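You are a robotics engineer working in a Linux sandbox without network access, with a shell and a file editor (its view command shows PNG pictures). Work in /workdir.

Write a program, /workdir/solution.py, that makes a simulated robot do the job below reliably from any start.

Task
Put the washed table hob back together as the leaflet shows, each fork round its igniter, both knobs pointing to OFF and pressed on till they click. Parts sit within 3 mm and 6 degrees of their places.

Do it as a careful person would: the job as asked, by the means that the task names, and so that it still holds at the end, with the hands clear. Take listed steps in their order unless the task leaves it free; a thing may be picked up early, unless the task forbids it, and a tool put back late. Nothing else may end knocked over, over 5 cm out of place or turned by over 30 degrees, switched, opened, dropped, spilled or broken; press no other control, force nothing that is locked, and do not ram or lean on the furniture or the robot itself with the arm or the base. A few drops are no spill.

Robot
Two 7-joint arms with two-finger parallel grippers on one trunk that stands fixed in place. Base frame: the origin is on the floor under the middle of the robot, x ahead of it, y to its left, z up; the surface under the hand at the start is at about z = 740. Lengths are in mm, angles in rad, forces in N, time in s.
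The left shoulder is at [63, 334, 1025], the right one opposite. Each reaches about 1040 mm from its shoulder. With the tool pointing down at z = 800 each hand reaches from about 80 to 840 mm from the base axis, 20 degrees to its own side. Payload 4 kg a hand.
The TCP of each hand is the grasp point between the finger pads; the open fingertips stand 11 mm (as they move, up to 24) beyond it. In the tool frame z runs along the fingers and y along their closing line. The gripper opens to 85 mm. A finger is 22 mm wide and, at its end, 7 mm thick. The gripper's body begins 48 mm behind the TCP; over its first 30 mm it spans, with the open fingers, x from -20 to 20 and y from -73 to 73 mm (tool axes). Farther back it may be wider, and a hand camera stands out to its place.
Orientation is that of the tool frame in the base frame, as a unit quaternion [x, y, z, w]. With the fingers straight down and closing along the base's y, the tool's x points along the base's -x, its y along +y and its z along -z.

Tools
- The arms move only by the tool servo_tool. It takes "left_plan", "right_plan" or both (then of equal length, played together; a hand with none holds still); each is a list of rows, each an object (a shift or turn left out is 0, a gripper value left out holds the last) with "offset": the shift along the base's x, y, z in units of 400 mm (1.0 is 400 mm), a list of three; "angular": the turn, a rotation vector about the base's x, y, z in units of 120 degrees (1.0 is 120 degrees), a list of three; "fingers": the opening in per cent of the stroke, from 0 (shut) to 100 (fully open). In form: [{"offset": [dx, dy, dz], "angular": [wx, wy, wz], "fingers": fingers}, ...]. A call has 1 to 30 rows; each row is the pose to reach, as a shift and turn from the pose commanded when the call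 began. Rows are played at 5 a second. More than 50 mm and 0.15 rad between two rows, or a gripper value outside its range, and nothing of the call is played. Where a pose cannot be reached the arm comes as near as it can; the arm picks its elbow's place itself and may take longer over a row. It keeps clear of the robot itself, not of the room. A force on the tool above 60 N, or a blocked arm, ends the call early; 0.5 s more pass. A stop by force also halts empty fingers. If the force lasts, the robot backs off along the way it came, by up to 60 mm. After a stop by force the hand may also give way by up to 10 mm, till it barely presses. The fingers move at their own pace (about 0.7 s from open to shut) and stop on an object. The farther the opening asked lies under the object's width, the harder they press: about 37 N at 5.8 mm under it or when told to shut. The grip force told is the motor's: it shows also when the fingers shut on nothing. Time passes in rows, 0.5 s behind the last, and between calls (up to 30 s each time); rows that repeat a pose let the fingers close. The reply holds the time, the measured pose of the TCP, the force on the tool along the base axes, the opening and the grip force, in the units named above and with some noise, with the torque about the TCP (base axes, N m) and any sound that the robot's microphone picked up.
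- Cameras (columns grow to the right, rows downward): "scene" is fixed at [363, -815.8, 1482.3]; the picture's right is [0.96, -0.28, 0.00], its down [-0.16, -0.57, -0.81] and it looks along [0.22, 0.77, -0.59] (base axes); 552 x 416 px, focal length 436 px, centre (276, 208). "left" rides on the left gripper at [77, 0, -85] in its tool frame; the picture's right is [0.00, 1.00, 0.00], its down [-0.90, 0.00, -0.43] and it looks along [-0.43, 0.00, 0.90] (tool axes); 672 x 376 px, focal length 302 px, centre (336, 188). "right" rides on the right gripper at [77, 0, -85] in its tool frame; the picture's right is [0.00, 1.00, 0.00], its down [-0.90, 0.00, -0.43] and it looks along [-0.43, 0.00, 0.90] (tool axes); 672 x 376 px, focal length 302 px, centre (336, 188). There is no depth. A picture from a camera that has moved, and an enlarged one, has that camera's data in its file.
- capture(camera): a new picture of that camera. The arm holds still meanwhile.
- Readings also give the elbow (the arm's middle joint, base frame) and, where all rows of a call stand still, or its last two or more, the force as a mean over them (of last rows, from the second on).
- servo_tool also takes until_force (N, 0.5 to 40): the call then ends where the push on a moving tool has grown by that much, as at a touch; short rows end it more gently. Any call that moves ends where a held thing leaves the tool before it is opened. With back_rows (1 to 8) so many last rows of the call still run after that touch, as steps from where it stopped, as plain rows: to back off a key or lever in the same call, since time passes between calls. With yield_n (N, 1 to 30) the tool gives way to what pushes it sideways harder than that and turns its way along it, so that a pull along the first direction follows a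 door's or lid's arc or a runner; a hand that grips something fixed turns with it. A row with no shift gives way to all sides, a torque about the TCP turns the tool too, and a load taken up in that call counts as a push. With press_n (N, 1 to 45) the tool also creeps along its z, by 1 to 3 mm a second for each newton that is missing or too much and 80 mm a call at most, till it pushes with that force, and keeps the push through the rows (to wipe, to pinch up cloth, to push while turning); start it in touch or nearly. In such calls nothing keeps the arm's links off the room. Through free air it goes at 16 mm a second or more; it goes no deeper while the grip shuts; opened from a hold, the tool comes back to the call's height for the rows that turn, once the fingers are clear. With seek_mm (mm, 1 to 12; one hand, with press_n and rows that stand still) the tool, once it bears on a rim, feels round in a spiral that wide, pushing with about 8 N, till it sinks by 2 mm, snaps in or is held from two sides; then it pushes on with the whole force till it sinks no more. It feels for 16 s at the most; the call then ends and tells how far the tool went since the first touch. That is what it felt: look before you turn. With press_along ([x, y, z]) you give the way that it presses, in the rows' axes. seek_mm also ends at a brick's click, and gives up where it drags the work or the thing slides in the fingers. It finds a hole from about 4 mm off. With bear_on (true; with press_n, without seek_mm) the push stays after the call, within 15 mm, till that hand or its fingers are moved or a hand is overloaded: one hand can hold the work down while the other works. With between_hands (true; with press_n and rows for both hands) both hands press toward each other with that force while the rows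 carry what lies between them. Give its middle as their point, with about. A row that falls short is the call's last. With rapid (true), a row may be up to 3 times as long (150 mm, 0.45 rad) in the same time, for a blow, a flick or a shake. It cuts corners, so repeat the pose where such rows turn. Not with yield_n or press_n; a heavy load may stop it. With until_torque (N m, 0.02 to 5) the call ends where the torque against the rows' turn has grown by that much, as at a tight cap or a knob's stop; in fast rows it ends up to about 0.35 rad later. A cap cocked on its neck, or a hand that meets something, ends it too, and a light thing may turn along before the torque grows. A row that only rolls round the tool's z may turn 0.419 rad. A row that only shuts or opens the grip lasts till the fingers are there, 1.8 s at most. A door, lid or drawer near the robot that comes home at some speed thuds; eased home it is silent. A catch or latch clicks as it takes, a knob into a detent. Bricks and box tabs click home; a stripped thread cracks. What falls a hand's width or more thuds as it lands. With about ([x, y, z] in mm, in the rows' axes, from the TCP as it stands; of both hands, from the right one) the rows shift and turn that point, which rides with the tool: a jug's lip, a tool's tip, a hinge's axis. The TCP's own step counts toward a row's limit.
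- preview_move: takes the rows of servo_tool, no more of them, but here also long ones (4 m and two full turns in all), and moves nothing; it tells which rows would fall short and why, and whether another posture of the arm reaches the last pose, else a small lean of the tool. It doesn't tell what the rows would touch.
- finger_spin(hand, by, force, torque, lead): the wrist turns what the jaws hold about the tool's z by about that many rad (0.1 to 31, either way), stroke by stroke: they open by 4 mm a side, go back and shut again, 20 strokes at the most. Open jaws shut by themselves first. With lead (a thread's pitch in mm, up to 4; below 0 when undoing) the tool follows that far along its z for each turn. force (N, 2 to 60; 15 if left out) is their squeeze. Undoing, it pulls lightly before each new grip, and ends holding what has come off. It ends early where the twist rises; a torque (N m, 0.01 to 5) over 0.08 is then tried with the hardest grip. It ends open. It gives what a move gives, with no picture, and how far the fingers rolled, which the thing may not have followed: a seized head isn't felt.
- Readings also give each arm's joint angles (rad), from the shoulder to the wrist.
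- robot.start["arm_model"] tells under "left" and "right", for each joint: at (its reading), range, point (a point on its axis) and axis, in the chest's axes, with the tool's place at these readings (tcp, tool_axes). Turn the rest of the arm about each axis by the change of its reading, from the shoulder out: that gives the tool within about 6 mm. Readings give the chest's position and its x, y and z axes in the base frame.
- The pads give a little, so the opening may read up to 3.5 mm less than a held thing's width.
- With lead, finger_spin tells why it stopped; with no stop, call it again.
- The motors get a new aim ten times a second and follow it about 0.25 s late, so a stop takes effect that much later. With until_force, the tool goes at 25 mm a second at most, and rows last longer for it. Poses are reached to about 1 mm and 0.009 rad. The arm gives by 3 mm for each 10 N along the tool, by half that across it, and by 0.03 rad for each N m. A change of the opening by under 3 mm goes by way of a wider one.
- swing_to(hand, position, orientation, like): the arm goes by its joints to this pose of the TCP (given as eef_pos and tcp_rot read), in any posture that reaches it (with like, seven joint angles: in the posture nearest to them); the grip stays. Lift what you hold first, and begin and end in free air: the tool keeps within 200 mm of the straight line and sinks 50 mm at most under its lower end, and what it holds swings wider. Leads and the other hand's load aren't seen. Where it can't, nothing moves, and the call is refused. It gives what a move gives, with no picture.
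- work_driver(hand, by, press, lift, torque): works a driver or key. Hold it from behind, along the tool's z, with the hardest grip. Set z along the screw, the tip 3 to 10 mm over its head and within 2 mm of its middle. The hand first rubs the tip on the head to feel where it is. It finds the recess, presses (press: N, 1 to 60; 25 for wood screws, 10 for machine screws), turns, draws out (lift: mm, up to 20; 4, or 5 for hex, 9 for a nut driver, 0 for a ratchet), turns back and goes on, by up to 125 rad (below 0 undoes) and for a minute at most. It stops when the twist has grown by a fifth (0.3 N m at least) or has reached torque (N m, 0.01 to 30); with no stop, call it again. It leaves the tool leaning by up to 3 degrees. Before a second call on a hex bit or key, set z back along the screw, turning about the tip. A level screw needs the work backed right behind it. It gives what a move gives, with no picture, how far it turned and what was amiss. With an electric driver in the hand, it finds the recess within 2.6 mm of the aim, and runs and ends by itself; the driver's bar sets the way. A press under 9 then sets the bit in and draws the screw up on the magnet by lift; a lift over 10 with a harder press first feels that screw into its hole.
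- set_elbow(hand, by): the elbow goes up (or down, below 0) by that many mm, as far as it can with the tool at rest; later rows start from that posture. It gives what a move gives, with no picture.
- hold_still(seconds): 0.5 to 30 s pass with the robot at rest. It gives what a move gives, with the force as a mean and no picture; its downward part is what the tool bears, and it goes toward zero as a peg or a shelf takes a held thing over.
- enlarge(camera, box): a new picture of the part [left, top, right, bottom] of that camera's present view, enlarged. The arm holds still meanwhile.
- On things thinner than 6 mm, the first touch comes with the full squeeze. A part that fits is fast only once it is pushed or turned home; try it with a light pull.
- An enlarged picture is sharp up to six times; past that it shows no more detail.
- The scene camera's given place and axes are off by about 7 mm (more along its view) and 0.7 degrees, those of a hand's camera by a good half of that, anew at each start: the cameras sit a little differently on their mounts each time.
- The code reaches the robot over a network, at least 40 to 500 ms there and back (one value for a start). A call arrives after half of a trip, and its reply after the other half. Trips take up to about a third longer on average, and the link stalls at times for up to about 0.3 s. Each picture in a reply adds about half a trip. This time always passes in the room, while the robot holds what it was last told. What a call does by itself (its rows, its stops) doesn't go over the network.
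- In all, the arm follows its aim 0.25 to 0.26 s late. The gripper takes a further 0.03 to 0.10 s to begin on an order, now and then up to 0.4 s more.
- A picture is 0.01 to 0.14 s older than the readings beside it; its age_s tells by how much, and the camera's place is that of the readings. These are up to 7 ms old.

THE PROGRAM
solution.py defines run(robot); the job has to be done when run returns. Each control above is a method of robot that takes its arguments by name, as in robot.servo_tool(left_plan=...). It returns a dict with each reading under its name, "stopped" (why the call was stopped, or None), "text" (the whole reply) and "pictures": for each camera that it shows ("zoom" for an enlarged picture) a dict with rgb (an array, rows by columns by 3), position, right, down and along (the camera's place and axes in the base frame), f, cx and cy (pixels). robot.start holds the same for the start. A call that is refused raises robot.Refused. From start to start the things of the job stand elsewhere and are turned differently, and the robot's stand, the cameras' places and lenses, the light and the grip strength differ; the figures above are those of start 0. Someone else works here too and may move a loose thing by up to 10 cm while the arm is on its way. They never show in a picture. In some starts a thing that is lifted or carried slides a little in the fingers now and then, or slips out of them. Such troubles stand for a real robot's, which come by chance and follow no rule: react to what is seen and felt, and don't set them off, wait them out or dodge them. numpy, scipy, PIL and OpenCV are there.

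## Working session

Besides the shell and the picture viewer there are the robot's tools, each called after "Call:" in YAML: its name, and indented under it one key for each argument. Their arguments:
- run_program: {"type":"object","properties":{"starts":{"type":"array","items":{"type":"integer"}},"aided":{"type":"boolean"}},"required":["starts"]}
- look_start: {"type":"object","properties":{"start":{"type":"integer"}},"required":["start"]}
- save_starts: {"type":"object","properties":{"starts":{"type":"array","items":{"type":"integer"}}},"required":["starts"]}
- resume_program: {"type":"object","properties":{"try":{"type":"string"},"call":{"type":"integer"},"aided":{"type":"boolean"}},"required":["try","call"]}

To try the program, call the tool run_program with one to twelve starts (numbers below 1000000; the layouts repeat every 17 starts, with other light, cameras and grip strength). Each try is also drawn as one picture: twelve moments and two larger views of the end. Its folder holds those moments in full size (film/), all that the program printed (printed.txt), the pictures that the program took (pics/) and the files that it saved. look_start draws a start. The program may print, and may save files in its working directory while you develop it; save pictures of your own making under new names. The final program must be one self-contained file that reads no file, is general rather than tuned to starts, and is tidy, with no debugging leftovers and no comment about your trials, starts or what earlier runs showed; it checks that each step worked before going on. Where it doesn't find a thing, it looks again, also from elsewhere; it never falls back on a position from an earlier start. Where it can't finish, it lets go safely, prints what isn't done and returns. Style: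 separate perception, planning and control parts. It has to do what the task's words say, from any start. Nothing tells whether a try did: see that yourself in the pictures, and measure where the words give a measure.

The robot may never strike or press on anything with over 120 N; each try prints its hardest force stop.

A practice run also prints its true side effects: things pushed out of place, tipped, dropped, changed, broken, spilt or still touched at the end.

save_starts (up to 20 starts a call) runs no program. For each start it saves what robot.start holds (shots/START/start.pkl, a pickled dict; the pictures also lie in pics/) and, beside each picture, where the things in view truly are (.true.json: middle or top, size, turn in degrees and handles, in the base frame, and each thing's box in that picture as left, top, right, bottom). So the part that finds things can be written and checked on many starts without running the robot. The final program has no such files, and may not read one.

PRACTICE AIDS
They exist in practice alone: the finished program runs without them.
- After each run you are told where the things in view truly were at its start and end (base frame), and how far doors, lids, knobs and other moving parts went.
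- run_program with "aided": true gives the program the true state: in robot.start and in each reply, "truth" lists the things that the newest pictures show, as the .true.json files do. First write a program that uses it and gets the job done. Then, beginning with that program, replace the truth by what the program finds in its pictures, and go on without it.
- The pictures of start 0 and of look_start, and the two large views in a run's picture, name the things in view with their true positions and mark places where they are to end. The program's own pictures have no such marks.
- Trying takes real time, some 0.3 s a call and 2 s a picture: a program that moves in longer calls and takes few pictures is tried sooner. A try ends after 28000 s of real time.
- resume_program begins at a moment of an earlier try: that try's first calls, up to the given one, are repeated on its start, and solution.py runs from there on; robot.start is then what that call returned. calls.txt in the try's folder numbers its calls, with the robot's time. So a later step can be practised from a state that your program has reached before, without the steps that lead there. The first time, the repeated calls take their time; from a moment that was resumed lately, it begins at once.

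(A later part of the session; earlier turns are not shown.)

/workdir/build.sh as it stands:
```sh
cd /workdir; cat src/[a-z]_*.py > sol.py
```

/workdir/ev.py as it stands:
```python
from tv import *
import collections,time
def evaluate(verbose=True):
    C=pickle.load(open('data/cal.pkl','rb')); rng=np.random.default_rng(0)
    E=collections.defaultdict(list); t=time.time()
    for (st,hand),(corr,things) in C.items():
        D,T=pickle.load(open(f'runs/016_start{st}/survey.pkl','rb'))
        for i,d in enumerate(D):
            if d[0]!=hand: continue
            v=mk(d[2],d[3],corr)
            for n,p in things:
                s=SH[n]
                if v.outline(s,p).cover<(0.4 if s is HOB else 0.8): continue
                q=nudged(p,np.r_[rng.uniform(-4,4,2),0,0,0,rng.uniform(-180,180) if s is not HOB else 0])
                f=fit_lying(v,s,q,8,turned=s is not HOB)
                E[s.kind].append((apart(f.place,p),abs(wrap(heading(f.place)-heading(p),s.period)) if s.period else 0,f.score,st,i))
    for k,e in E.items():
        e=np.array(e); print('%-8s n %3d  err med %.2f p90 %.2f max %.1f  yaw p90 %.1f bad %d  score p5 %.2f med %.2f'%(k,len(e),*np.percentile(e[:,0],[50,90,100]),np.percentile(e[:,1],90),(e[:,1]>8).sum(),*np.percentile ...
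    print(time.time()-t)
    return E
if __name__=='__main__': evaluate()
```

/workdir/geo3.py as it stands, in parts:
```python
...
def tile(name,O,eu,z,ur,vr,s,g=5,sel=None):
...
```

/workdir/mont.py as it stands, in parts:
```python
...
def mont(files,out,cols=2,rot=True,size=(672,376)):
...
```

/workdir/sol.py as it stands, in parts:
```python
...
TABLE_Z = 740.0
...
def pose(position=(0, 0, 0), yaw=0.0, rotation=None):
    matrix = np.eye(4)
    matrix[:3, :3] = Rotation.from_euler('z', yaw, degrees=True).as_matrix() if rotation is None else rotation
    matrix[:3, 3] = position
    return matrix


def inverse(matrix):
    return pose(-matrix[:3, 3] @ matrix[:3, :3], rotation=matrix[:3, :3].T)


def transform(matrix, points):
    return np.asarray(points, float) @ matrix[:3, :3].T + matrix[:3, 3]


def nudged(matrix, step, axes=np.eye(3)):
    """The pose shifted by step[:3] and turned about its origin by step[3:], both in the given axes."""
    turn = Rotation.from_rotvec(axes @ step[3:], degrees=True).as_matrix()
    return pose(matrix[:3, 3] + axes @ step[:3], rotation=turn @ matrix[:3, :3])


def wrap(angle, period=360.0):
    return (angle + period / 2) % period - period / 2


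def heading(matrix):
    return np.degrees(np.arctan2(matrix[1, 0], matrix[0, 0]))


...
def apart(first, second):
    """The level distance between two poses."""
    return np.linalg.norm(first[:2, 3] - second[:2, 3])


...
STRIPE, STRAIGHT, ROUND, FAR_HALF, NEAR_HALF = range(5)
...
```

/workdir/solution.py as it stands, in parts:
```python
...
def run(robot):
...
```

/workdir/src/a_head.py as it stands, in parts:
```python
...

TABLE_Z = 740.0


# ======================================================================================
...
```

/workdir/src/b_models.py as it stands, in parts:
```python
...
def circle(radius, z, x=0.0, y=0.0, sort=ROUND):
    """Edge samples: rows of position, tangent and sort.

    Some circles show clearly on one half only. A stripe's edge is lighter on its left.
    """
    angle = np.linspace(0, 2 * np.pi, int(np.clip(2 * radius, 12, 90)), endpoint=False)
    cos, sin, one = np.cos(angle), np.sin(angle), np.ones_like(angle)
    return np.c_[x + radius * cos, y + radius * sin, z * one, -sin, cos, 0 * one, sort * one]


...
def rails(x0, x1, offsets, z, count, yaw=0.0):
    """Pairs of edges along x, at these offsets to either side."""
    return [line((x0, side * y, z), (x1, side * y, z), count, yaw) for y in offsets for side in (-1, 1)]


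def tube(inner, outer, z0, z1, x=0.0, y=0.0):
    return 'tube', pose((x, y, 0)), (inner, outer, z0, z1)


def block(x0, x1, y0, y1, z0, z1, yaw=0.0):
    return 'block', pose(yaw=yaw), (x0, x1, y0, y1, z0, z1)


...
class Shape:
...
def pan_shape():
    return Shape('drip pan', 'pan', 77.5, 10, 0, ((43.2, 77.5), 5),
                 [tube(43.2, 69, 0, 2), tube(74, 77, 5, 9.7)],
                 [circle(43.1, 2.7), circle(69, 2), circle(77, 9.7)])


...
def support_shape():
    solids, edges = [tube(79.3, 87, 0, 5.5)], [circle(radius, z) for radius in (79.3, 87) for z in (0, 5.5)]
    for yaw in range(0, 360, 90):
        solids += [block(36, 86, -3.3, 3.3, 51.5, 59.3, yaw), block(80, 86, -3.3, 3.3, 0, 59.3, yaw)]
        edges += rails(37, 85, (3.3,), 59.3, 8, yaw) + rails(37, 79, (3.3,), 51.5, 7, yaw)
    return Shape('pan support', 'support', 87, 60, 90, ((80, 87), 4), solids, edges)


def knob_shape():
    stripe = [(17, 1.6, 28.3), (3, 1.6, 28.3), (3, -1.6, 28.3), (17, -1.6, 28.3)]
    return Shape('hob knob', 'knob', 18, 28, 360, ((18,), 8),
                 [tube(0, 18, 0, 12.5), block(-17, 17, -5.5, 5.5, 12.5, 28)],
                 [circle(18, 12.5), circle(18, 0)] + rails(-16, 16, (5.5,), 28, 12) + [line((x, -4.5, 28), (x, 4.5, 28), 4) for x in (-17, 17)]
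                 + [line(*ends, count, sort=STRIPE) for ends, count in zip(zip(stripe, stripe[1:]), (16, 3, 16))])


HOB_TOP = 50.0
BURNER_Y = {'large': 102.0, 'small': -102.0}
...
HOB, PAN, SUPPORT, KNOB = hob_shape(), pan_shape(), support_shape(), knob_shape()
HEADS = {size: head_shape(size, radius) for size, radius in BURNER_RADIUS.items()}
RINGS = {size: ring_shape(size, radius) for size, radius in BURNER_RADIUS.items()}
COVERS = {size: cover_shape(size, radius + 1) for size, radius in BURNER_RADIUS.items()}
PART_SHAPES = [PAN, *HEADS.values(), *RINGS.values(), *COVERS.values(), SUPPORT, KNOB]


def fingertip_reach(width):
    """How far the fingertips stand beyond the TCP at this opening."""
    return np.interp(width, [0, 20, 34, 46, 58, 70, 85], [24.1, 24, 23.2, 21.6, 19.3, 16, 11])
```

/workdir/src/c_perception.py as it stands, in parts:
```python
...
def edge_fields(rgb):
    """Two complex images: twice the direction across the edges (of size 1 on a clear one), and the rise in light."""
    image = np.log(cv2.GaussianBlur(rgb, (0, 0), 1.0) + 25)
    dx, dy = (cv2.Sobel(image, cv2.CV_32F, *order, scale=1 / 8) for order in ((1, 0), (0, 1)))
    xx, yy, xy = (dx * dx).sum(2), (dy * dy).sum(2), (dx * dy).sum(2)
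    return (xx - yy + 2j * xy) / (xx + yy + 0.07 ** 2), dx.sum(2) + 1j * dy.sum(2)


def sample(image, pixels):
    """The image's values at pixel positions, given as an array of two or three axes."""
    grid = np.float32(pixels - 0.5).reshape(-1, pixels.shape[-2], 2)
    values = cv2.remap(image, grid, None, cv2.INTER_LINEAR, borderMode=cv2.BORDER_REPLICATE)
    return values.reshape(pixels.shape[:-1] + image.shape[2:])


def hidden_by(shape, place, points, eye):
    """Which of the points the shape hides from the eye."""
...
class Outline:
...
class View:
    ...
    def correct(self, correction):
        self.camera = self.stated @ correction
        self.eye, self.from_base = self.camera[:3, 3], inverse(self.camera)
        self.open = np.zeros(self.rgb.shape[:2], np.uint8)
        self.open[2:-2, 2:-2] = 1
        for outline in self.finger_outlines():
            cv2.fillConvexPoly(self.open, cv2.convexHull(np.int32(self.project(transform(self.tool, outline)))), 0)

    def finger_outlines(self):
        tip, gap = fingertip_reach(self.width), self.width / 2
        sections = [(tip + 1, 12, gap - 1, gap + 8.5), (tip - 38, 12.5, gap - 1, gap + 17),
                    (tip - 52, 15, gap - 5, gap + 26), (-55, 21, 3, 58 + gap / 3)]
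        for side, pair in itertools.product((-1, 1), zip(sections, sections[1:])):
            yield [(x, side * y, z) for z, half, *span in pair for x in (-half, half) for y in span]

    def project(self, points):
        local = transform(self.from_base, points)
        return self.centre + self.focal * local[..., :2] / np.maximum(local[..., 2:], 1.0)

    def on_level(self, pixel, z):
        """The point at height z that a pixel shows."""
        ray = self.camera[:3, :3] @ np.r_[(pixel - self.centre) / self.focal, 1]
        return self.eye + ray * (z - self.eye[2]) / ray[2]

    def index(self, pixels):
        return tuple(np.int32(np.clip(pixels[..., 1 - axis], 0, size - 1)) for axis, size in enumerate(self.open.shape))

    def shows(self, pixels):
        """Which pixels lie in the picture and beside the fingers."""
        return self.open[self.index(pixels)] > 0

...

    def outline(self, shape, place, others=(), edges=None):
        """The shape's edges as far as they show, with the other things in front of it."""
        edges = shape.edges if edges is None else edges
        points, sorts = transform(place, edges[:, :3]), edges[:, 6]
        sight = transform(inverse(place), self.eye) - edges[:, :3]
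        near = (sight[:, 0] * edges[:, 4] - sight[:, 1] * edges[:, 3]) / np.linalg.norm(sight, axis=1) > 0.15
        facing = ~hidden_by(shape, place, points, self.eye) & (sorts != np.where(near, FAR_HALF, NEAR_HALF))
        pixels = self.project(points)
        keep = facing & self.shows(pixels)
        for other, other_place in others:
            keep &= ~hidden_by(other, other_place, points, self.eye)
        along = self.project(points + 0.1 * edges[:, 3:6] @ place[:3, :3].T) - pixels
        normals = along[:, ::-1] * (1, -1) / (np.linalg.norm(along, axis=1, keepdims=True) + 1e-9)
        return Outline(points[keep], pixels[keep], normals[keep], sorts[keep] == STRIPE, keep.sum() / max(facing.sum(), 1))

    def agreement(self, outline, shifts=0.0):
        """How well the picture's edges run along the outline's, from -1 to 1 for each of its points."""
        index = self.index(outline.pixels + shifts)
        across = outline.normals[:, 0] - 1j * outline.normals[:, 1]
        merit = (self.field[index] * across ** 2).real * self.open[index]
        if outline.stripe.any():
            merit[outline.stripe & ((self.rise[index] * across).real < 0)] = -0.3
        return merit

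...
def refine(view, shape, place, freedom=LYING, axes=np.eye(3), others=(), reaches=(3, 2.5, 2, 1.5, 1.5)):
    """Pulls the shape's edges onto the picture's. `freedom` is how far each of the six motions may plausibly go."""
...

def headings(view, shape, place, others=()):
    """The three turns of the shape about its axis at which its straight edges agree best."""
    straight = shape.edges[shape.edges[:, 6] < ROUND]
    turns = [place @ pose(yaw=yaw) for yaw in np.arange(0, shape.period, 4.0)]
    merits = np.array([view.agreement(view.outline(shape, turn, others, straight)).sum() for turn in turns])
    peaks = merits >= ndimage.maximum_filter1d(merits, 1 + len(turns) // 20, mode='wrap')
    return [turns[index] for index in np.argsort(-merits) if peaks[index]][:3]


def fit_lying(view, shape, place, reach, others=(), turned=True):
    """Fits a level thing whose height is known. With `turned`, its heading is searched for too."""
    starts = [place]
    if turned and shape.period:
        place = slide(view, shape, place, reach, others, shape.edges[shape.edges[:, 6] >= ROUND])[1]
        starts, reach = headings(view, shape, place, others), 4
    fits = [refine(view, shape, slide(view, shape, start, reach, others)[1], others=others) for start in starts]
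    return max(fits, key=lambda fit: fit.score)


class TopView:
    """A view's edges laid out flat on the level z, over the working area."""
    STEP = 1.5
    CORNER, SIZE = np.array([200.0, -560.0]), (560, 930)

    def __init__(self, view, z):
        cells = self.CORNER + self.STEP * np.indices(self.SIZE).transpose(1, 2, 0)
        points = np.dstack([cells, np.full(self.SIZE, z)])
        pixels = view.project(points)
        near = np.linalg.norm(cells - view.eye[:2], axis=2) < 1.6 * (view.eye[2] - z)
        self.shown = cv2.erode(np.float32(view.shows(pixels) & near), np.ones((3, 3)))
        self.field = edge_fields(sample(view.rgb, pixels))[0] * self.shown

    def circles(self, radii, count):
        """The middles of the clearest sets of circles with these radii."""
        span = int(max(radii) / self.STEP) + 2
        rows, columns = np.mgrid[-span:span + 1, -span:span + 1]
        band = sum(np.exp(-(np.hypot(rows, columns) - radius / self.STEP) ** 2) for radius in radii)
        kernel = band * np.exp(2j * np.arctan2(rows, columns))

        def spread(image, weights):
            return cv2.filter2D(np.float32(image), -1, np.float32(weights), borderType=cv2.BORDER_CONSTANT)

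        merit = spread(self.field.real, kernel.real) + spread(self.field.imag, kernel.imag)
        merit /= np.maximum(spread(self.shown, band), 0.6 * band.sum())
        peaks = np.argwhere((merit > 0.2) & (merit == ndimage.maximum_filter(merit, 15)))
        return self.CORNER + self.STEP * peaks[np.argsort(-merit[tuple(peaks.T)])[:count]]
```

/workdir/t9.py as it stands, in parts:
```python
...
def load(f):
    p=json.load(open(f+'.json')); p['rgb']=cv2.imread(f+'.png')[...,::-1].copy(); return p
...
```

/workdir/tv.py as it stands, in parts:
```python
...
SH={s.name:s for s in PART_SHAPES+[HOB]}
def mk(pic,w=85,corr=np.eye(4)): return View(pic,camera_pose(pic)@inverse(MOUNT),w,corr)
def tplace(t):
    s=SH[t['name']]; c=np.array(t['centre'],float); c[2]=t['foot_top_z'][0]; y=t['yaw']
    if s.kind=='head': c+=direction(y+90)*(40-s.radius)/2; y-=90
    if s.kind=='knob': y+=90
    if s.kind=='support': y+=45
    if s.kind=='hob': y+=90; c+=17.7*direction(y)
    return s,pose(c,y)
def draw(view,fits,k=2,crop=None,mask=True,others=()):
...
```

View /workdir/v/z.png

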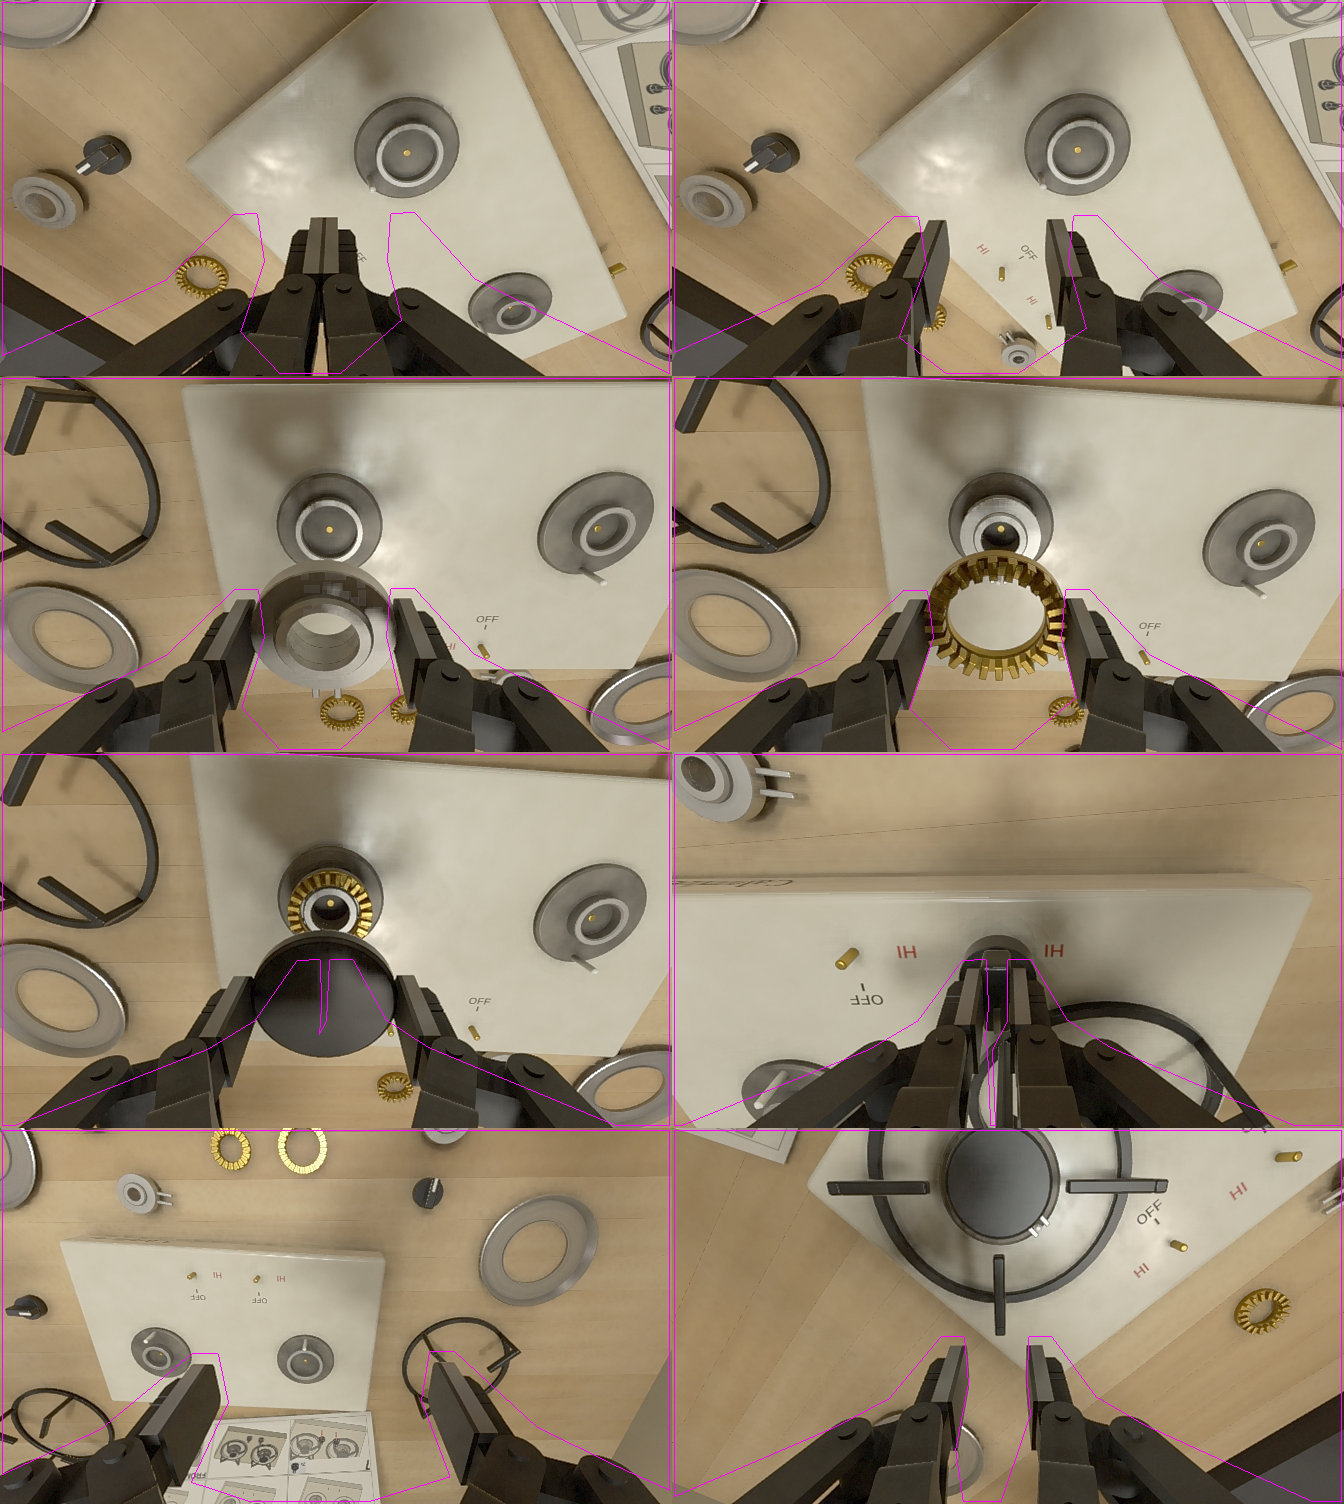

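```bash
cd /workdir; python - <<'E'
s=open('src/b_models.py').read()
def rep(a,b):
    global s
    assert a in s,a
    s=s.replace(a,b)
a=s.index('HOB_TOP = 50.0'); b=s.index('HEADS = {')
s=s[:a]+'''def burner_shape(size, radius):
    """The dark disc on the hob with its cup and igniter."""
    inner, outer = radius - 8.7, radius - 4.1
    return Shape(size + ' burner', 'fixture', 41, 30, 0, ((41,), 3),
                 [tube(0, 41, 0, 4), tube(inner, outer, 4, 15.2), tube(0, 2.5, 4, 30, x=-35)],
                 [circle(41, 0), circle(41, 4), circle(inner, 15.2), circle(outer, 15.7)])


def spindle_shape():
    """A knob's spindle with the tick that marks OFF."""
    return Shape('spindle', 'fixture', 3, 14, 0, ((3,), 14), [tube(0, 3, 0, 14)],
                 [circle(3, 0), circle(3, 14), circle(3, 0) [:0]] + rails(20.3, 25, (0.6,), 0, 5))


def hob_shape():
    edges = rails(-140, 85, (199,), 48.5, 20) + [line((x, -190, 48.5), (x, 190, 48.5), 30) for x in (-150, 95)]
    return Shape('table hob', 'fixture', 250, HOB_TOP, 360, ((), 0), [block(-150, 95, -199, 199, 0, 48.5)], edges)


HOB_TOP = 50.0
BURNER_RADIUS = {'large': 29.0, 'small': 23.0}
BURNER_AT = {'large': pose((0, 102, HOB_TOP)), 'small': pose((0, -102, HOB_TOP))}
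SPINDLE_AT = {'large': pose((-120, 40, HOB_TOP)), 'small': pose((-120, -40, HOB_TOP))}
HOB, SPINDLE, PAN, SUPPORT, KNOB = hob_shape(), spindle_shape(), pan_shape(), support_shape(), knob_shape()
BURNERS = {size: burner_shape(size, radius) for size, radius in BURNER_RADIUS.items()}
'''+s[b:]
rep(", circle(3, 0) [:0]]","]")
rep("np.clip(2 * radius, 12, 90)","np.clip(2 * radius, 16, 90)")
rep('''PART_SHAPES = [PAN, *HEADS.values(), *RINGS.values(), *COVERS.values(), SUPPORT, KNOB]
''','''PART_SHAPES = [PAN, *HEADS.values(), *RINGS.values(), *COVERS.values(), SUPPORT, KNOB]


@dataclass(eq=False)
class Thing:
    shape: Shape
    place: np.ndarray = None    # None while it is not known
    fixed: bool = False         # part of the hob, or seated on it
''')
open('src/b_models.py','w').write(s)

s=open('src/c_perception.py').read()
rep('''        for other, other_place in others:
            keep &= ~hidden_by(other, other_place, points, self.eye)''','''        for other in others:
            keep &= ~hidden_by(other.shape, other.place, points, self.eye)''')
rep('''        sections = [(tip + 1, 12, gap - 1, gap + 8.5), (tip - 38, 12.5, gap - 1, gap + 17),
                    (tip - 52, 15, gap - 5, gap + 26), (-55, 21, 3, 58 + gap / 3)]''','''        sections = [(tip, 11.5, gap - 1, gap + 8), (tip - 30, 12, gap - 1, gap + 15),
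                    (tip - 48, 15, gap - 5, gap + 30), (-55, 21, gap / 3, 66 + gap / 6)]''')
s+='''

def colour_class(view, sighting_place, shape, table):
    """Whether the face of a thing at this place has the colour of that shape, judged against the table's."""
    radii, z = FACES[shape.kind]
    for radius in radii:
        colours = view.colours(transform(sighting_place, circle(radius * shape.radius, z)[:, :3]))
        if len(colours) < 5:
            return False
        red, green, blue = np.log((np.median(colours, axis=0) + 8) / (table + 8))
        light = (red + green + blue) / 3
        if shape.kind == 'ring':
            matches = green - blue > 0.12 or (light > 0.3 and green - blue > -0.17)
        elif shape.kind in ('pan', 'head'):
            matches = red - blue < -0.15 and light > -0.6
        else:
            matches = light < -0.7 or (red - blue < -0.15 and light < 0.15)
        if not matches:
            return False
    return True


FACES = {'pan': ((0.72,), 2), 'head': ((0.82,), 19), 'ring': ((0.85,), 9), 'cover': ((0.2, 0.75), 14),
         'support': ((0.955,), 5), 'knob': ((0.7,), 12.5)}
CLEAR_SCORE = {'pan': 0.62, 'head': 0.72, 'ring': 0.5, 'cover': 0.88, 'support': 0.75, 'knob': 0.68, 'fixture': 0.75}


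def quality(sighting):
    """The score against that of a clear view of this kind of thing."""
    return sighting.score / CLEAR_SCORE[sighting.shape.kind]


def table_colour(view):
    points = np.mgrid[300:600:10, -300:650:10, TABLE_Z:TABLE_Z + 1].reshape(3, -1).T
    return np.median(view.colours(points), axis=0)


def find_parts(view, table, level=TABLE_Z, others=(), shapes=PART_SHAPES):
    """The parts that stand on this level. Where several kinds fit one spot, the best fit counts."""
    top, sightings = TopView(view, level + 10), []
    for shape in shapes:
        radii, height = shape.marks
        for spot in top.circles(radii, 6):
            place = pose(view.on_level(view.project(np.r_[spot, level + 10]), level + height) - (0, 0, height))
            if colour_class(view, place, shape, table):
                fit = fit_lying(view, shape, place, 5, others)
                if quality(fit) > 0.65 and fit.cover > 0.55 and colour_class(view, fit.place, shape, table):
                    sightings.append(fit)
    sightings.sort(key=lambda fit: -quality(fit))
    return [fit for rank, fit in enumerate(sightings)
            if all(apart(fit.place, better.place) > 25 for better in sightings[:rank])]


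def hob_things(place):
    """The hob's body, its burners and its spindles."""
    return ([Thing(HOB, place, True)] + [Thing(BURNERS[size], place @ at, True) for size, at in BURNER_AT.items()]
            + [Thing(SPINDLE, place @ at, True) for at in SPINDLE_AT.values()])


def find_hob(view):
    """The hob's pose, from two dark discs at the right distance and the outline round them; or None."""
    spacing = apart(*BURNER_AT.values())
    whole = Shape('hob with burners', 'fixture', 250, 80, 360, ((), 0), HOB.solids, [HOB.edges] + [
        BURNERS[size].edges + np.r_[at[:3, 3], 0, 0, 0, 0] for size, at in BURNER_AT.items()])
    fits = []
    for large, small in itertools.permutations(TopView(view, TABLE_Z + HOB_TOP + 3).circles((41,), 6), 2):
        if abs(np.linalg.norm(large - small) - spacing) < 14:
            yaw = np.degrees(np.arctan2(*(large - small)[::-1])) - 90
            place = pose(np.r_[(large + small) / 2, TABLE_Z], yaw)
            body = refine(view, HOB, place, reaches=(8, 6, 4, 3, 2))
            if apart(body.place, place) < 10:
                fits.append((body.score, refine(view, whole, place)))
    score, best = max(fits, key=lambda fit: fit[0], default=(0, None))
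    return best.place if score > 0.3 and best.cover > 0.5 else None


def calibrate(views, things):
    """Finds how the camera really sits on its mount from views of things at rest, and their true places."""
    step = np.zeros(6)
    for reach in (14, 5, 3):
        marks = []
        for view, (number, thing) in itertools.product(views, enumerate(things)):
            usable = thing.shape is not HOB and (thing.shape is not SPINDLE or reach < 10)
            if usable and view.outline(thing.shape, thing.place, things[:1]).cover > 0.65:
                fit = fit_lying(view, thing.shape, thing.place, reach, things[:1], turned=False)
                if quality(fit) > 0.65 and fit.cover > 0.6:
                    point = view.outline(thing.shape, fit.place).points.mean(0)
                    marks.append((inverse(view.stated), number, point - fit.place[:3, 3], view.project(point), view))
        if len(marks) < 12:
            return None

        def misfit(unknowns):
            undo, shifts = inverse(nudged(np.eye(4), unknowns[:6])), unknowns[6:].reshape(-1, 2)
            errors = []
            for to_camera, number, offset, pixel, view in marks:
                local = transform(undo @ to_camera, things[number].place[:3, 3] + offset + np.r_[shifts[number], 0])
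                errors.append(view.centre + view.focal * local[:2] / local[2] - pixel)
            return np.r_[np.ravel(errors), unknowns[:6] / (20, 20, 40, 2, 2, 2), unknowns[6:] / 50]

        result = least_squares(misfit, np.r_[step, np.zeros(2 * len(things))], loss='soft_l1', f_scale=0.3)
        step = result.x[:6]
        for thing, shift in zip(things, result.x[6:].reshape(-1, 2)):
            thing.place = pose(np.r_[shift, 0]) @ thing.place
        large, small = things[1].place[:3, 3], things[2].place[:3, 3]
        hob = pose(np.r_[(large + small)[:2] / 2, TABLE_Z], np.degrees(np.arctan2(*(large - small)[1::-1])) - 90)
        for thing, fresh in zip(things, hob_things(hob)):
            thing.place = fresh.place
        for view in views:
            view.correct(nudged(np.eye(4), step))
    return nudged(np.eye(4), step) if np.median(np.abs(result.fun[:2 * len(marks)])) < 0.5 else None
'''
open('src/c_perception.py','w').write(s)
E
sh build.sh; cat > t10.py <<'E'
from tv import *
import time
C=pickle.load(open('data/cal.pkl','rb'))
for st in (1,2,5,8,10,16):
    D,T=pickle.load(open(f'runs/016_start{st}/survey.pkl','rb'))
    truth=[tplace(t) for t in T if t['name'] in SH]; hobT=[p for s,p in truth if s is HOB][0]
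    V=[mk(d[2],d[3]) for d in D]; t=time.time(); S=[]; hs=[]
    tab={h:table_colour(V[i]) for h,i in (('left',2),('right',8))}
    for i in (0,1,2,3,8,9):
        h=find_hob(V[i]); hs.append('-' if h is None else '%.0f/%.0f'%(apart(h,hobT),wrap(heading(h)-heading(hobT))))
        if h is not None: hob=h
    line=''
    for i in (0,1,2,3,8,9):
        F=find_parts(V[i],tab[D[i][0]],others=hob_things(hob)); S+=F
        for f in F:
            s,p=min(truth,key=lambda a:apart(a[1],f.place))
            if s is not f.shape or apart(p,f.place)>20: print('   FALSE',i,f.shape.name,s.name,f.place[:2,3].round(),round(quality(f),2))
    cnt=[sum(f.shape is s and apart(p,f.place)<20 for f in S) for s,p in truth if s is not HOB]
    print(st,hs,cnt,'t %.1f'%(time.time()-t),tab)
    for h in ('left','right'):
        things=hob_things(hob)+[Thing(s,max([f for f in S if f.shape is s and apart(p,f.place)<20],key=lambda f:f.score*f.cover).place) for s,p in truth if s is not HOB]
        t=time.time(); c=calibrate([v for v,d in zip(V,D) if d[0]==h],things); c0=C[st,h][0]
        e=inverse(c0)@c
        print('  ',h,e[:3,3].round(2),Rotation.from_matrix(e[:3,:3]).as_rotvec(degrees=True).round(2),(things[0].place-hobT)[:2,3].round(1),round(wrap(heading(things[0].place)-heading(hobT)),2),'t %.1f'%(time.time()-t))
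E
python t10.py
```

```text
   FALSE 3 small burner head large burner head [397. 261.] 0.81
1 ['26/89', '23/90', '-', '-', '-', '12/90'] [np.int64(3), np.int64(2), np.int64(3), np.int64(2), np.int64(1), np.int64(3), np.int64(4), np.int64(2), np.int64(4), np.int64(1), np.int64(5), np.int64(5)] t 17.9 {'left': array([139.67651, 108.73602,  70.24534], dtype=float32), 'right': array([145.77728 , 114.68646 ,  73.710846], dtype=float32)}
   left [-0.1  -0.    0.03] [0.   0.01 0.01] [-19.1   2.6] 89.51 t 2.2
   right [ 0.11 -0.06 -0.3 ] [-0.02 -0.01 -0.  ] [-17.    3.9] 89.54 t 2.3
   FALSE 0 small flame cover table hob [1022.   40.] 0.85
   FALSE 0 large burner head table hob [1007.  191.] 0.84
   FALSE 0 small burner head table hob [991.  -9.] 0.69
   FALSE 1 small flame cover table hob [994.  81.] 0.7
2 ['27/90', '13/89', '-', '15/90', '-', '21/91'] [np.int64(2), np.int64(4), np.int64(4), np.int64(4), np.int64(1), np.int64(2), np.int64(5), np.int64(3), np.int64(3), np.int64(2), np.int64(3), np.int64(4)] t 18.0 {'left': array([171.81564, 131.86945,  86.24397], dtype=float32), 'right': array([170.58202 , 134.19342 ,  87.016525], dtype=float32)}
   left [-0.09  0.13  0.27] [0.04 0.01 0.01] [18.1 -2.3] 90.27 t 2.6
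   right [ 0.    0.15 -0.05] [ 0.02  0.01 -0.01] [17.6 -2.3] 90.17 t 2.7
   FALSE 0 large flame cover table hob [942. 208.] 0.75
   FALSE 0 small flame cover table hob [939.  59.] 0.65
   FALSE 1 large flame cover table hob [930.  41.] 0.69
   FALSE 9 small flame cover small flame ring [891. -90.] 0.84
   FALSE 9 small flame cover small flame ring [894. -35.] 0.65
5 ['12/91', '20/90', '-', '22/90', '-', '18/90'] [np.int64(3), np.int64(2), np.int64(3), np.int64(4), np.int64(2), np.int64(2), np.int64(4), np.int64(2), np.int64(3), np.int64(2), np.int64(3), np.int64(3)] t 21.8 {'left': array([126.03832,  99.63921,  65.12483], dtype=float32), 'right': array([151.60155, 117.72649,  79.34831], dtype=float32)}
   left [-0.05 -0.22 -0.07] [-0.03  0.01 -0.02] [17.3 -1.4] 89.64 t 2.5
   right [ 0.25  0.18 -0.19] [ 0.03 -0.03 -0.04] [18.3  0.2] 89.83 t 3.2
   FALSE 0 large flame cover table hob [1007.  360.] 0.73
   FALSE 0 small flame cover table hob [1011.  211.] 0.69
   FALSE 0 hob knob table hob [1003.  161.] 0.67
   FALSE 2 large flame cover large burner head [376. 440.] 0.94
8 ['-', '-', '-', '19/90', '-', '-'] [np.int64(2), 0, np.int64(5), np.int64(4), np.int64(2), np.int64(3), np.int64(2), np.int64(5), np.int64(5), np.int64(2), np.int64(2), np.int64(2)] t 21.6 {'left': array([141.16928, 114.92464,  75.63857], dtype=float32), 'right': array([171.66565, 136.43764,  90.27747], dtype=float32)}Traceback (most recent call last):
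  File "/workdir/t10.py", line 21, in <module>
    things=hob_things(hob)+[Thing(s,max([f for f in S if f.shape is s and apart(p,f.place)<20],key=lambda f:f.score*f.cover).place) for s,p in truth if s is not HOB]
                                    ~~~^^^^^^^^^^^^^^^^^^^^^^^^^^^^^^^^^^^^^^^^^^^^^^^^^^^^^^^^^^^^^^^^^^^^^^^^^^^^^^^^^^^^^
ValueError: max() iterable argument is empty
```

```bash
cd /workdir; sed -i "s/if s.kind=='hob': y+=90/if s is HOB: y+=90/" tv.py; cat > t11.py <<'E'
from tv import *
D,T=pickle.load(open(f'runs/016_start8/survey.pkl','rb'))
truth=[tplace(t) for t in T if t['name'] in SH]; hobT=[p for s,p in truth if s is HOB][0]
s,p=[a for a in truth if a[0].name=='large burner head'][0]
ims=[]
tab=table_colour(mk(D[2][2]))
for i in (0,1,2,3,8,9):
    v=mk(D[i][2]); F=find_parts(v,tab,others=hob_things(hobT))
    f=fit_lying(v,s,p,12); print(i,round(f.score,2),round(f.cover,2),colour_class(v,f.place,s,tab),v.colours(transform(f.place,circle(24,19)[:,:3])).mean(0),TopView(v,793).circles((41,),6).round().tolist())
    ims.append(draw(v,[(f.shape,f.place) for f in F],1))
print(tab,hobT[:2,3])
mont.mont(ims,'v/z.png',2,False)
E
python t11.py 2>&1 | grep -v Warn
```

```text
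  f=fit_lying(v,s,p,12); print(i,round(f.score,2),round(f.cover,2),colour_class(v,f.place,s,tab),v.colours(transform(f.place,circle(24,19)[:,:3])).mean(0),TopView(v,793).circles((41,),6).round().tolist())
  ret = um.true_divide(
0 0.85 0.41 True [181.87923 183.47652 175.98767] [[740.0, 328.0], [702.0, 565.0], [632.0, -102.0], [448.0, 622.0], [707.0, -92.0], [713.0, -104.0]]
1 0.0 0.0 False [nan nan nan] [[440.0, -236.0], [634.0, -161.0], [641.0, -142.0], [605.0, -464.0], [454.0, -215.0], [497.0, 212.0]]
2 0.7 1.0 True [95.654076 90.13748  79.68771 ] [[461.0, 614.0], [266.0, 168.0], [216.0, 406.0], [440.0, 614.0], [479.0, 595.0], [490.0, 613.0]]
3 0.91 0.13 True [87.54486  82.045204 71.70975 ] [[736.0, 320.0], [762.0, 116.0], [714.0, 558.0], [732.0, 553.0], [418.0, 324.0], [852.0, 612.0]]
8 0.0 0.0 False [nan nan nan] [[449.0, -250.0], [428.0, 268.0], [520.0, 217.0], [426.0, -244.0], [460.0, -269.0], [470.0, -242.0]]
9 0.0 0.0 False [nan nan nan] [[758.0, 121.0], [450.0, -251.0], [538.0, 211.0], [842.0, -485.0], [454.0, -227.0], [527.0, -62.0]]
[141.16928 114.92464  75.63857] [748.56806688 223.15708738]
```

View /workdir/v/z.png

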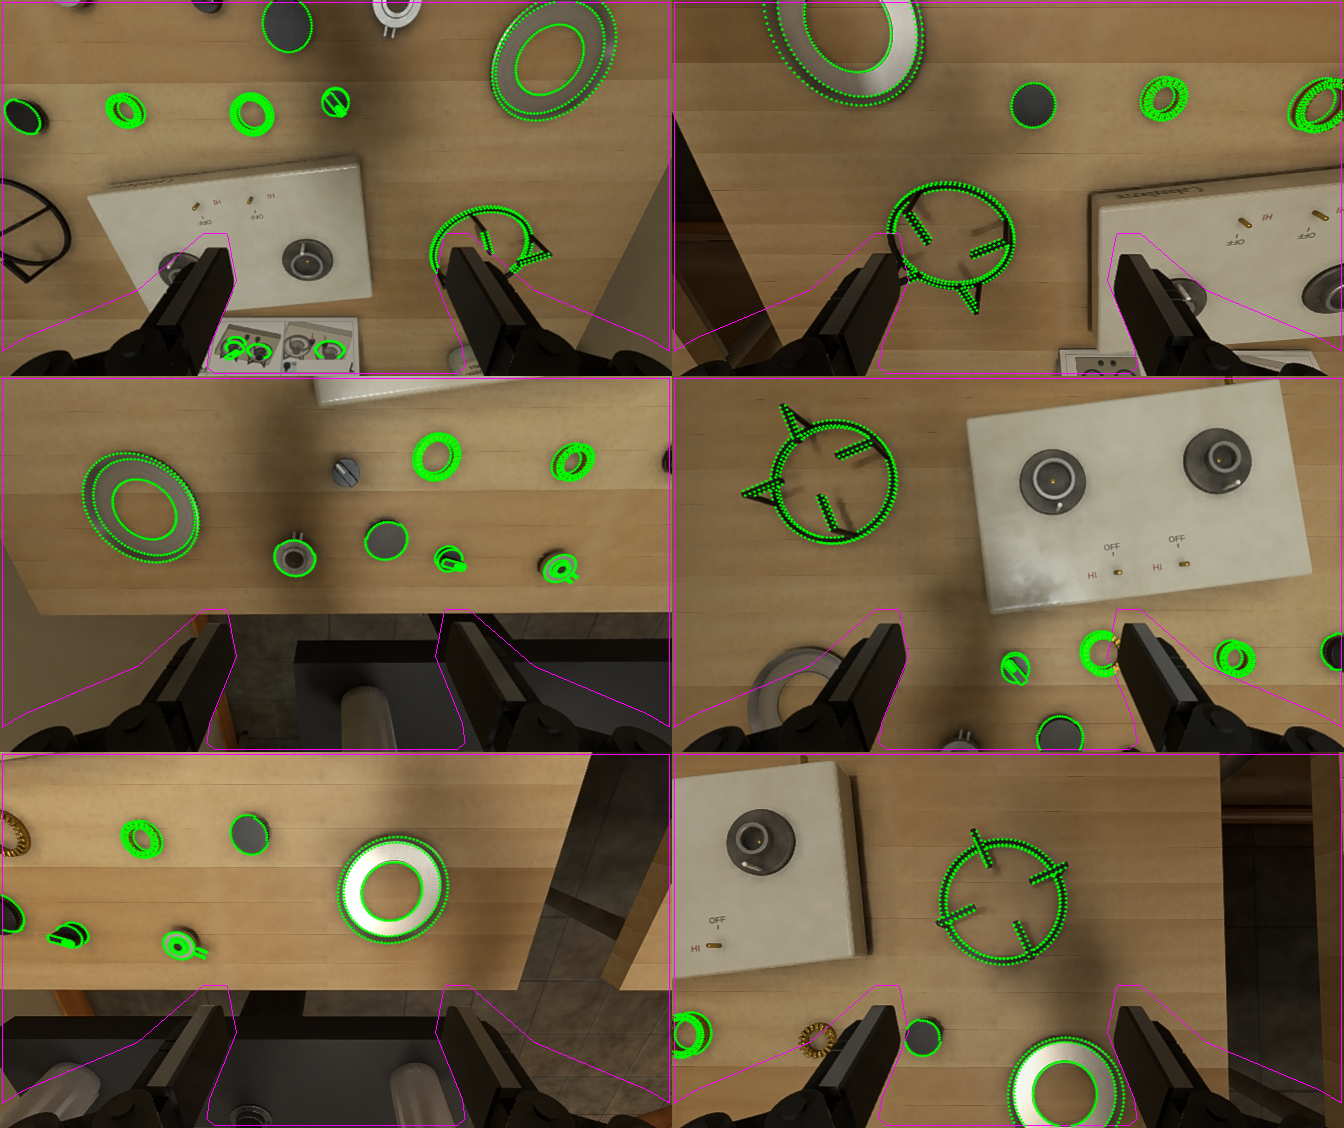

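```bash
cd /workdir; python - <<'E'
s=open('src/c_perception.py').read()
def rep(a,b):
    global s
    assert a in s,a
    s=s.replace(a,b)
a=s.index('def colour_class'); b=s.index('CLEAR_SCORE =')
s=s[:a]+'''def looks_like(view, shape, place, table):
    """Whether the top face at this place has the shape's colour, judged against the table's colour."""
    share, z = FACES[shape.kind]
    colours = view.colours(transform(place, circle(share * shape.radius, z)[:, :3]))
    if len(colours) < 5:
        return False
    red, green, blue = np.log((np.median(colours, axis=0) + 8) / (table + 8))
    light, grey = (red + green + blue) / 3, red - blue < -0.15
    if shape.kind == 'cover':
        face = np.vstack([circle(share * shape.radius, z)[:, :3] for share in (0.2, 0.35, 0.5, 0.65)])
        pixels = view.project(transform(place, face))
        if (np.abs(view.field[view.index(pixels)]) * view.shows(pixels)).mean() > 0.2:
            return False
    if shape.kind == 'ring':
        return green - blue > 0.12 or (light > 0.3 and green - blue > -0.17)
    if shape.kind in ('pan', 'head'):
        return grey and light > -0.8
    return light < -0.7 or (grey and light < 0.4)


FACES = {'pan': (0.72, 2), 'head': (0.82, 19), 'ring': (0.85, 9), 'cover': (0.6, 14), 'support': (0.955, 5), 'knob': (0.7, 12.5)}
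'''+s[b:]
rep("colour_class(view, place, shape, table)","looks_like(view, shape, place, table)")
rep("colour_class(view, fit.place, shape, table)","looks_like(view, shape, fit.place, table)")
open('src/c_perception.py','w').write(s)
E
sh build.sh; cat > t12.py <<'E'
from tv import *
import cProfile,pstats
D,T=pickle.load(open(f'runs/016_start8/survey.pkl','rb'))
truth=[tplace(t) for t in T if t['name'] in SH]; hobT=[p for s,p in truth if s is HOB][0]
tab=table_colour(mk(D[2][2]))
def go():
  for i in (0,2,3,8):
    v=mk(D[i][2]); F=find_parts(v,tab,others=hob_things(hobT)); print([(f.shape.name,round(quality(f),2)) for f in F])
cProfile.run('go()','/tmp/p'); pstats.Stats('/tmp/p').sort_stats('cumtime').print_stats(16)
E
python t12.py | cut -c1-330
```

```text
[('pan support', np.float64(1.02)), ('large flame cover', np.float64(1.0)), ('hob knob', np.float64(0.95)), ('small flame cover', np.float64(0.93)), ('drip pan', np.float64(0.91)), ('small flame ring', np.float64(0.9)), ('large flame ring', np.float64(0.88)), ('hob knob', np.float64(0.67))]
[('hob knob', np.float64(1.01)), ('large flame cover', np.float64(1.01)), ('small flame ring', np.float64(0.99)), ('drip pan', np.float64(0.99)), ('large burner head', np.float64(0.94)), ('large flame ring', np.float64(0.91)), ('small burner head', np.float64(0.81))]
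[('pan support', np.float64(1.0)), ('hob knob', np.float64(0.93)), ('large flame ring', np.float64(0.9)), ('large flame cover', np.float64(0.87)), ('small flame ring', np.float64(0.85))]
[('drip pan', np.float64(1.16)), ('small flame cover', np.float64(1.04)), ('small burner head', np.float64(1.03)), ('hob knob', np.float64(1.03)), ('small flame ring', np.float64(1.01))]
Tue Dec 22 04:32:05 2026    /tmp/p

         3848680 function calls in 9.823 seconds

   Ordered by: cumulative time
   List reduced from 218 to 16 due to restriction <16>

   ncalls  tottime  percall  cumtime  percall filename:lineno(function)
        1    0.000    0.000    9.823    9.823 {built-in method builtins.exec}
        1    0.000    0.000    9.823    9.823 <string>:1(<module>)
        1    0.004    0.004    9.823    9.823 /workdir/t12.py:6(go)
        4    0.003    0.001    9.700    2.425 /workdir/sol.py:475(find_parts)
       75    0.003    0.000    6.514    0.087 /workdir/sol.py:402(fit_lying)
     4537    0.262    0.000    5.578    0.001 /workdir/sol.py:305(outline)
    27222    2.126    0.000    4.927    0.000 /workdir/sol.py:229(hidden_by)
       53    0.019    0.000    3.860    0.073 /workdir/sol.py:393(headings)
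       36    0.087    0.002    2.627    0.073 /workdir/sol.py:425(circles)
      181    0.090    0.000    2.226    0.012 /workdir/sol.py:355(refine)
      108    0.004    0.000    2.204    0.020 /workdir/sol.py:432(spread)
      108    2.200    0.020    2.200    0.020 {filter2D}
   419109    1.346    0.000    1.346    0.000 {method 'reduce' of 'numpy.ufunc' objects}
   109952    0.047    0.000    0.563    0.000 {method 'sum' of 'numpy.ndarray' objects}
   141396    0.519    0.000    0.547    0.000 /workdir/sol.py:32(transform)
```

```bash
cd /workdir; python - <<'E'
s=open('src/c_perception.py').read()
def rep(a,b):
    global s
    assert a in s,a
    s=s.replace(a,b)
a=s.index('    def outline(self'); b=s.index('    def agreement(')
s=s[:a]+'''    def trace(self, points, tangents, sorts, cover=1.0):
        pixels = self.project(points)
        along = self.project(points + 0.1 * tangents) - pixels
        normals = along[:, ::-1] * (1, -1) / (np.linalg.norm(along, axis=1, keepdims=True) + 1e-9)
        return Outline(points, pixels, normals, sorts == STRIPE, cover)

    def outline(self, shape, place, others=(), edges=None):
        """The shape's edges as far as they show, with the other things in front of it."""
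        edges = shape.edges if edges is None else edges
        points, sorts = transform(place, edges[:, :3]), edges[:, 6]
        sight = transform(inverse(place), self.eye) - edges[:, :3]
        near = (sight[:, 0] * edges[:, 4] - sight[:, 1] * edges[:, 3]) / np.linalg.norm(sight, axis=1) > 0.15
        facing = ~hidden_by(shape, place, points, self.eye) & (sorts != np.where(near, FAR_HALF, NEAR_HALF))
        keep = facing & self.shows(self.project(points))
        for other in others:
            if apart(place, other.place) < shape.radius + other.shape.radius + 80:
                keep &= ~hidden_by(other.shape, other.place, points, self.eye)
        return self.trace(points[keep], edges[keep, 3:6] @ place[:3, :3].T, sorts[keep], keep.sum() / max(facing.sum(), 1))

'''+s[b:]
a=s.index('def headings'); b=s.index('def fit_lying')
s=s[:a]+'''def headings(view, shape, place):
    """The three turns of the shape about its axis at which its straight edges agree best."""
    edges = shape.edges[shape.edges[:, 6] < ROUND]
    turns = [place @ pose(yaw=yaw) for yaw in np.arange(0, shape.period, 4.0)]
    outline = view.trace(np.vstack([transform(turn, edges[:, :3]) for turn in turns]),
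                         np.vstack([edges[:, 3:6] @ turn[:3, :3].T for turn in turns]), np.tile(edges[:, 6], len(turns)))
    merits = view.agreement(outline).reshape(len(turns), -1).sum(1)
    peaks = merits >= ndimage.maximum_filter1d(merits, 1 + len(turns) // 20, mode='wrap')
    return [turns[index] for index in np.argsort(-merits) if peaks[index]][:3]


'''+s[b:]
rep("headings(view, shape, place, others), 4","headings(view, shape, place), 4")
a=s.index('class TopView'); b=s.index('def looks_like')
s=s[:a]+'''class TopView:
    """A view's edges laid out flat on the level z, over the part of the working area that it shows."""
    STEP = 1.5

    def __init__(self, view, z):
        coarse = np.mgrid[WORK_AREA[0][0]:WORK_AREA[1][0]:15, WORK_AREA[0][1]:WORK_AREA[1][1]:15].reshape(2, -1).T
        coarse = np.vstack([coarse[self.shown_at(view, coarse, z)], np.clip(view.eye[:2], *WORK_AREA)])
        self.corner = coarse.min(0) - 15
        cells = self.corner + self.STEP * np.indices(np.int32((np.ptp(coarse, axis=0) + 30) / self.STEP)).transpose(1, 2, 0)
        self.shown = cv2.erode(np.float32(self.shown_at(view, cells, z)), np.ones((3, 3)))
        self.field = edge_fields(sample(view.rgb, view.project(np.insert(cells, 2, z, axis=-1))))[0] * self.shown

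    @staticmethod
    def shown_at(view, cells, z):
        steep = np.linalg.norm(cells - view.eye[:2], axis=-1) < 1.5 * (view.eye[2] - z)
        return steep & view.shows(view.project(np.insert(cells, 2, z, axis=-1)))

    def circles(self, radii, count):
        """The middles of the clearest sets of circles with these radii."""
        span = int(max(radii) / self.STEP) + 2
        rows, columns = np.mgrid[-span:span + 1, -span:span + 1]
        band = sum(np.exp(-(np.hypot(rows, columns) - radius / self.STEP) ** 2) for radius in radii)
        kernel = band * np.exp(2j * np.arctan2(rows, columns))

        def spread(image, weights):
            return cv2.filter2D(np.float32(image), -1, np.float32(weights), borderType=cv2.BORDER_CONSTANT)

        merit = spread(self.field.real, kernel.real) + spread(self.field.imag, kernel.imag)
        merit /= np.maximum(spread(self.shown, band), 0.6 * band.sum())
        peaks = np.argwhere((merit > 0.18) & (merit == cv2.dilate(merit, np.ones((15, 15)))))
        return self.corner + self.STEP * peaks[np.argsort(-merit[tuple(peaks.T)])[:count]]


'''+s[b:]
rep("top.circles(radii, 6)","top.circles(radii, 10)")
open('src/c_perception.py','w').write(s)
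s=open('src/a_head.py').read()
rep("TABLE_Z = 740.0\n","TABLE_Z = 740.0\nWORK_AREA = np.array([(220.0, -560.0), (1040.0, 840.0)])\n")
open('src/a_head.py','w').write(s)
E
sh build.sh; python ev.py; sed -i 's/print(st,hs,cnt,/print(st,hs,np.array(cnt),/; s/,tab)$/)/' t10.py;  python t10.py
```

```text
fixture  n  44  err med 2.02 p90 3.62 max 4.8  yaw p90 0.5 bad 0  score p5 0.52 med 0.61
pan      n  26  err med 0.14 p90 0.31 max 0.5  yaw p90 0.0 bad 0  score p5 0.52 med 0.64
ring     n  72  err med 0.23 p90 0.70 max 3.5  yaw p90 7.4 bad 6  score p5 0.41 med 0.48
head     n  65  err med 0.17 p90 0.44 max 0.9  yaw p90 4.8 bad 3  score p5 0.58 med 0.73
cover    n  74  err med 0.54 p90 1.19 max 1.7  yaw p90 0.0 bad 0  score p5 0.79 med 0.87
knob     n  70  err med 0.29 p90 0.68 max 1.4  yaw p90 1.8 bad 0  score p5 0.58 med 0.69
support  n  18  err med 0.15 p90 0.39 max 0.7  yaw p90 0.2 bad 0  score p5 0.73 med 0.77
8.757008075714111
   FALSE 0 small burner head large burner head [394. 259.] 0.68
1 ['8/-1', '5/-0', '-', '-', '-', '7/-0'] [3 2 3 2 1 3 4 2 4 1 5 5] t 5.4
   left [-0.1   0.01  0.03] [0.01 0.01 0.02] [-1.6  0.2] -0.49 t 1.6
   right [ 0.12 -0.07 -0.31] [-0.02 -0.02  0.  ] [0.5 1.5] -0.46 t 1.6
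   FALSE 0 hob knob table hob [1004.  127.] 0.7
   FALSE 1 hob knob table hob [987.  19.] 0.72
2 ['10/0', '8/-0', '-', '4/0', '-', '15/0'] [2 4 4 4 1 2 5 4 3 2 3 4] t 7.1
   left [-0.09  0.13  0.28] [0.04 0.02 0.01] [ 0.4 -0.8] 0.27 t 1.7
   right [-0.    0.12 -0.06] [ 0.01  0.01 -0.02] [-0.1 -0.7] 0.16 t 1.8
   FALSE 1 hob knob small flame ring [ 921. -102.] 0.65
5 ['6/1', '4/0', '-', '5/-0', '-', '6/-0'] [3 2 4 4 2 2 4 3 3 2 3 3] t 6.8
   left [-0.08 -0.14  0.06] [-0.01  0.01 -0.01] [-0.4 -2.3] -0.35 t 1.7
   right [ 0.12  0.18 -0.39] [ 0.03  0.   -0.06] [ 0.6 -0.5] -0.14 t 1.9
   FALSE 0 hob knob table hob [1003.  161.] 0.68
8 ['-', '-', '-', '5/0', '-', '-'] [2 1 5 3 2 3 2 5 4 2 3 2] t 7.2
   left [ 0.04 -0.08  0.28] [-0.01 -0.01  0.01] [ 1.4 -1.7] -0.04 t 2.4
   right [ 0.06 -0.03 -0.56] [-0.01 -0.   -0.02] [ 0.6 -0. ] 0.47 t 2.2
10 ['5/1', '5/0', '-', '1/0', '-', '-'] [1 1 3 3 3 3 3 4 4 2 3 5] t 6.8
   left [0.03 0.   0.43] [ 0.    0.01 -0.  ] [2.  1.3] 0.5 t 1.8
   right [ 0.2   0.13 -0.3 ] [ 0.01 -0.01 -0.05] [1.2 1.7] 0.42 t 1.7
16 ['4/1', '-', '-', '3/0', '-', '-'] [3 3 4 3 2 3 4 2 4 2 1 4] t 6.1
   left [ 0.08 -0.43  0.21] [-0.07 -0.02  0.01] [ 0.6 -0.6] 0.14 t 1.7
   right [ 0.06  0.17 -0.09] [ 0.02  0.   -0.02] [1.1 0.9] 0.05 t 1.3
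```

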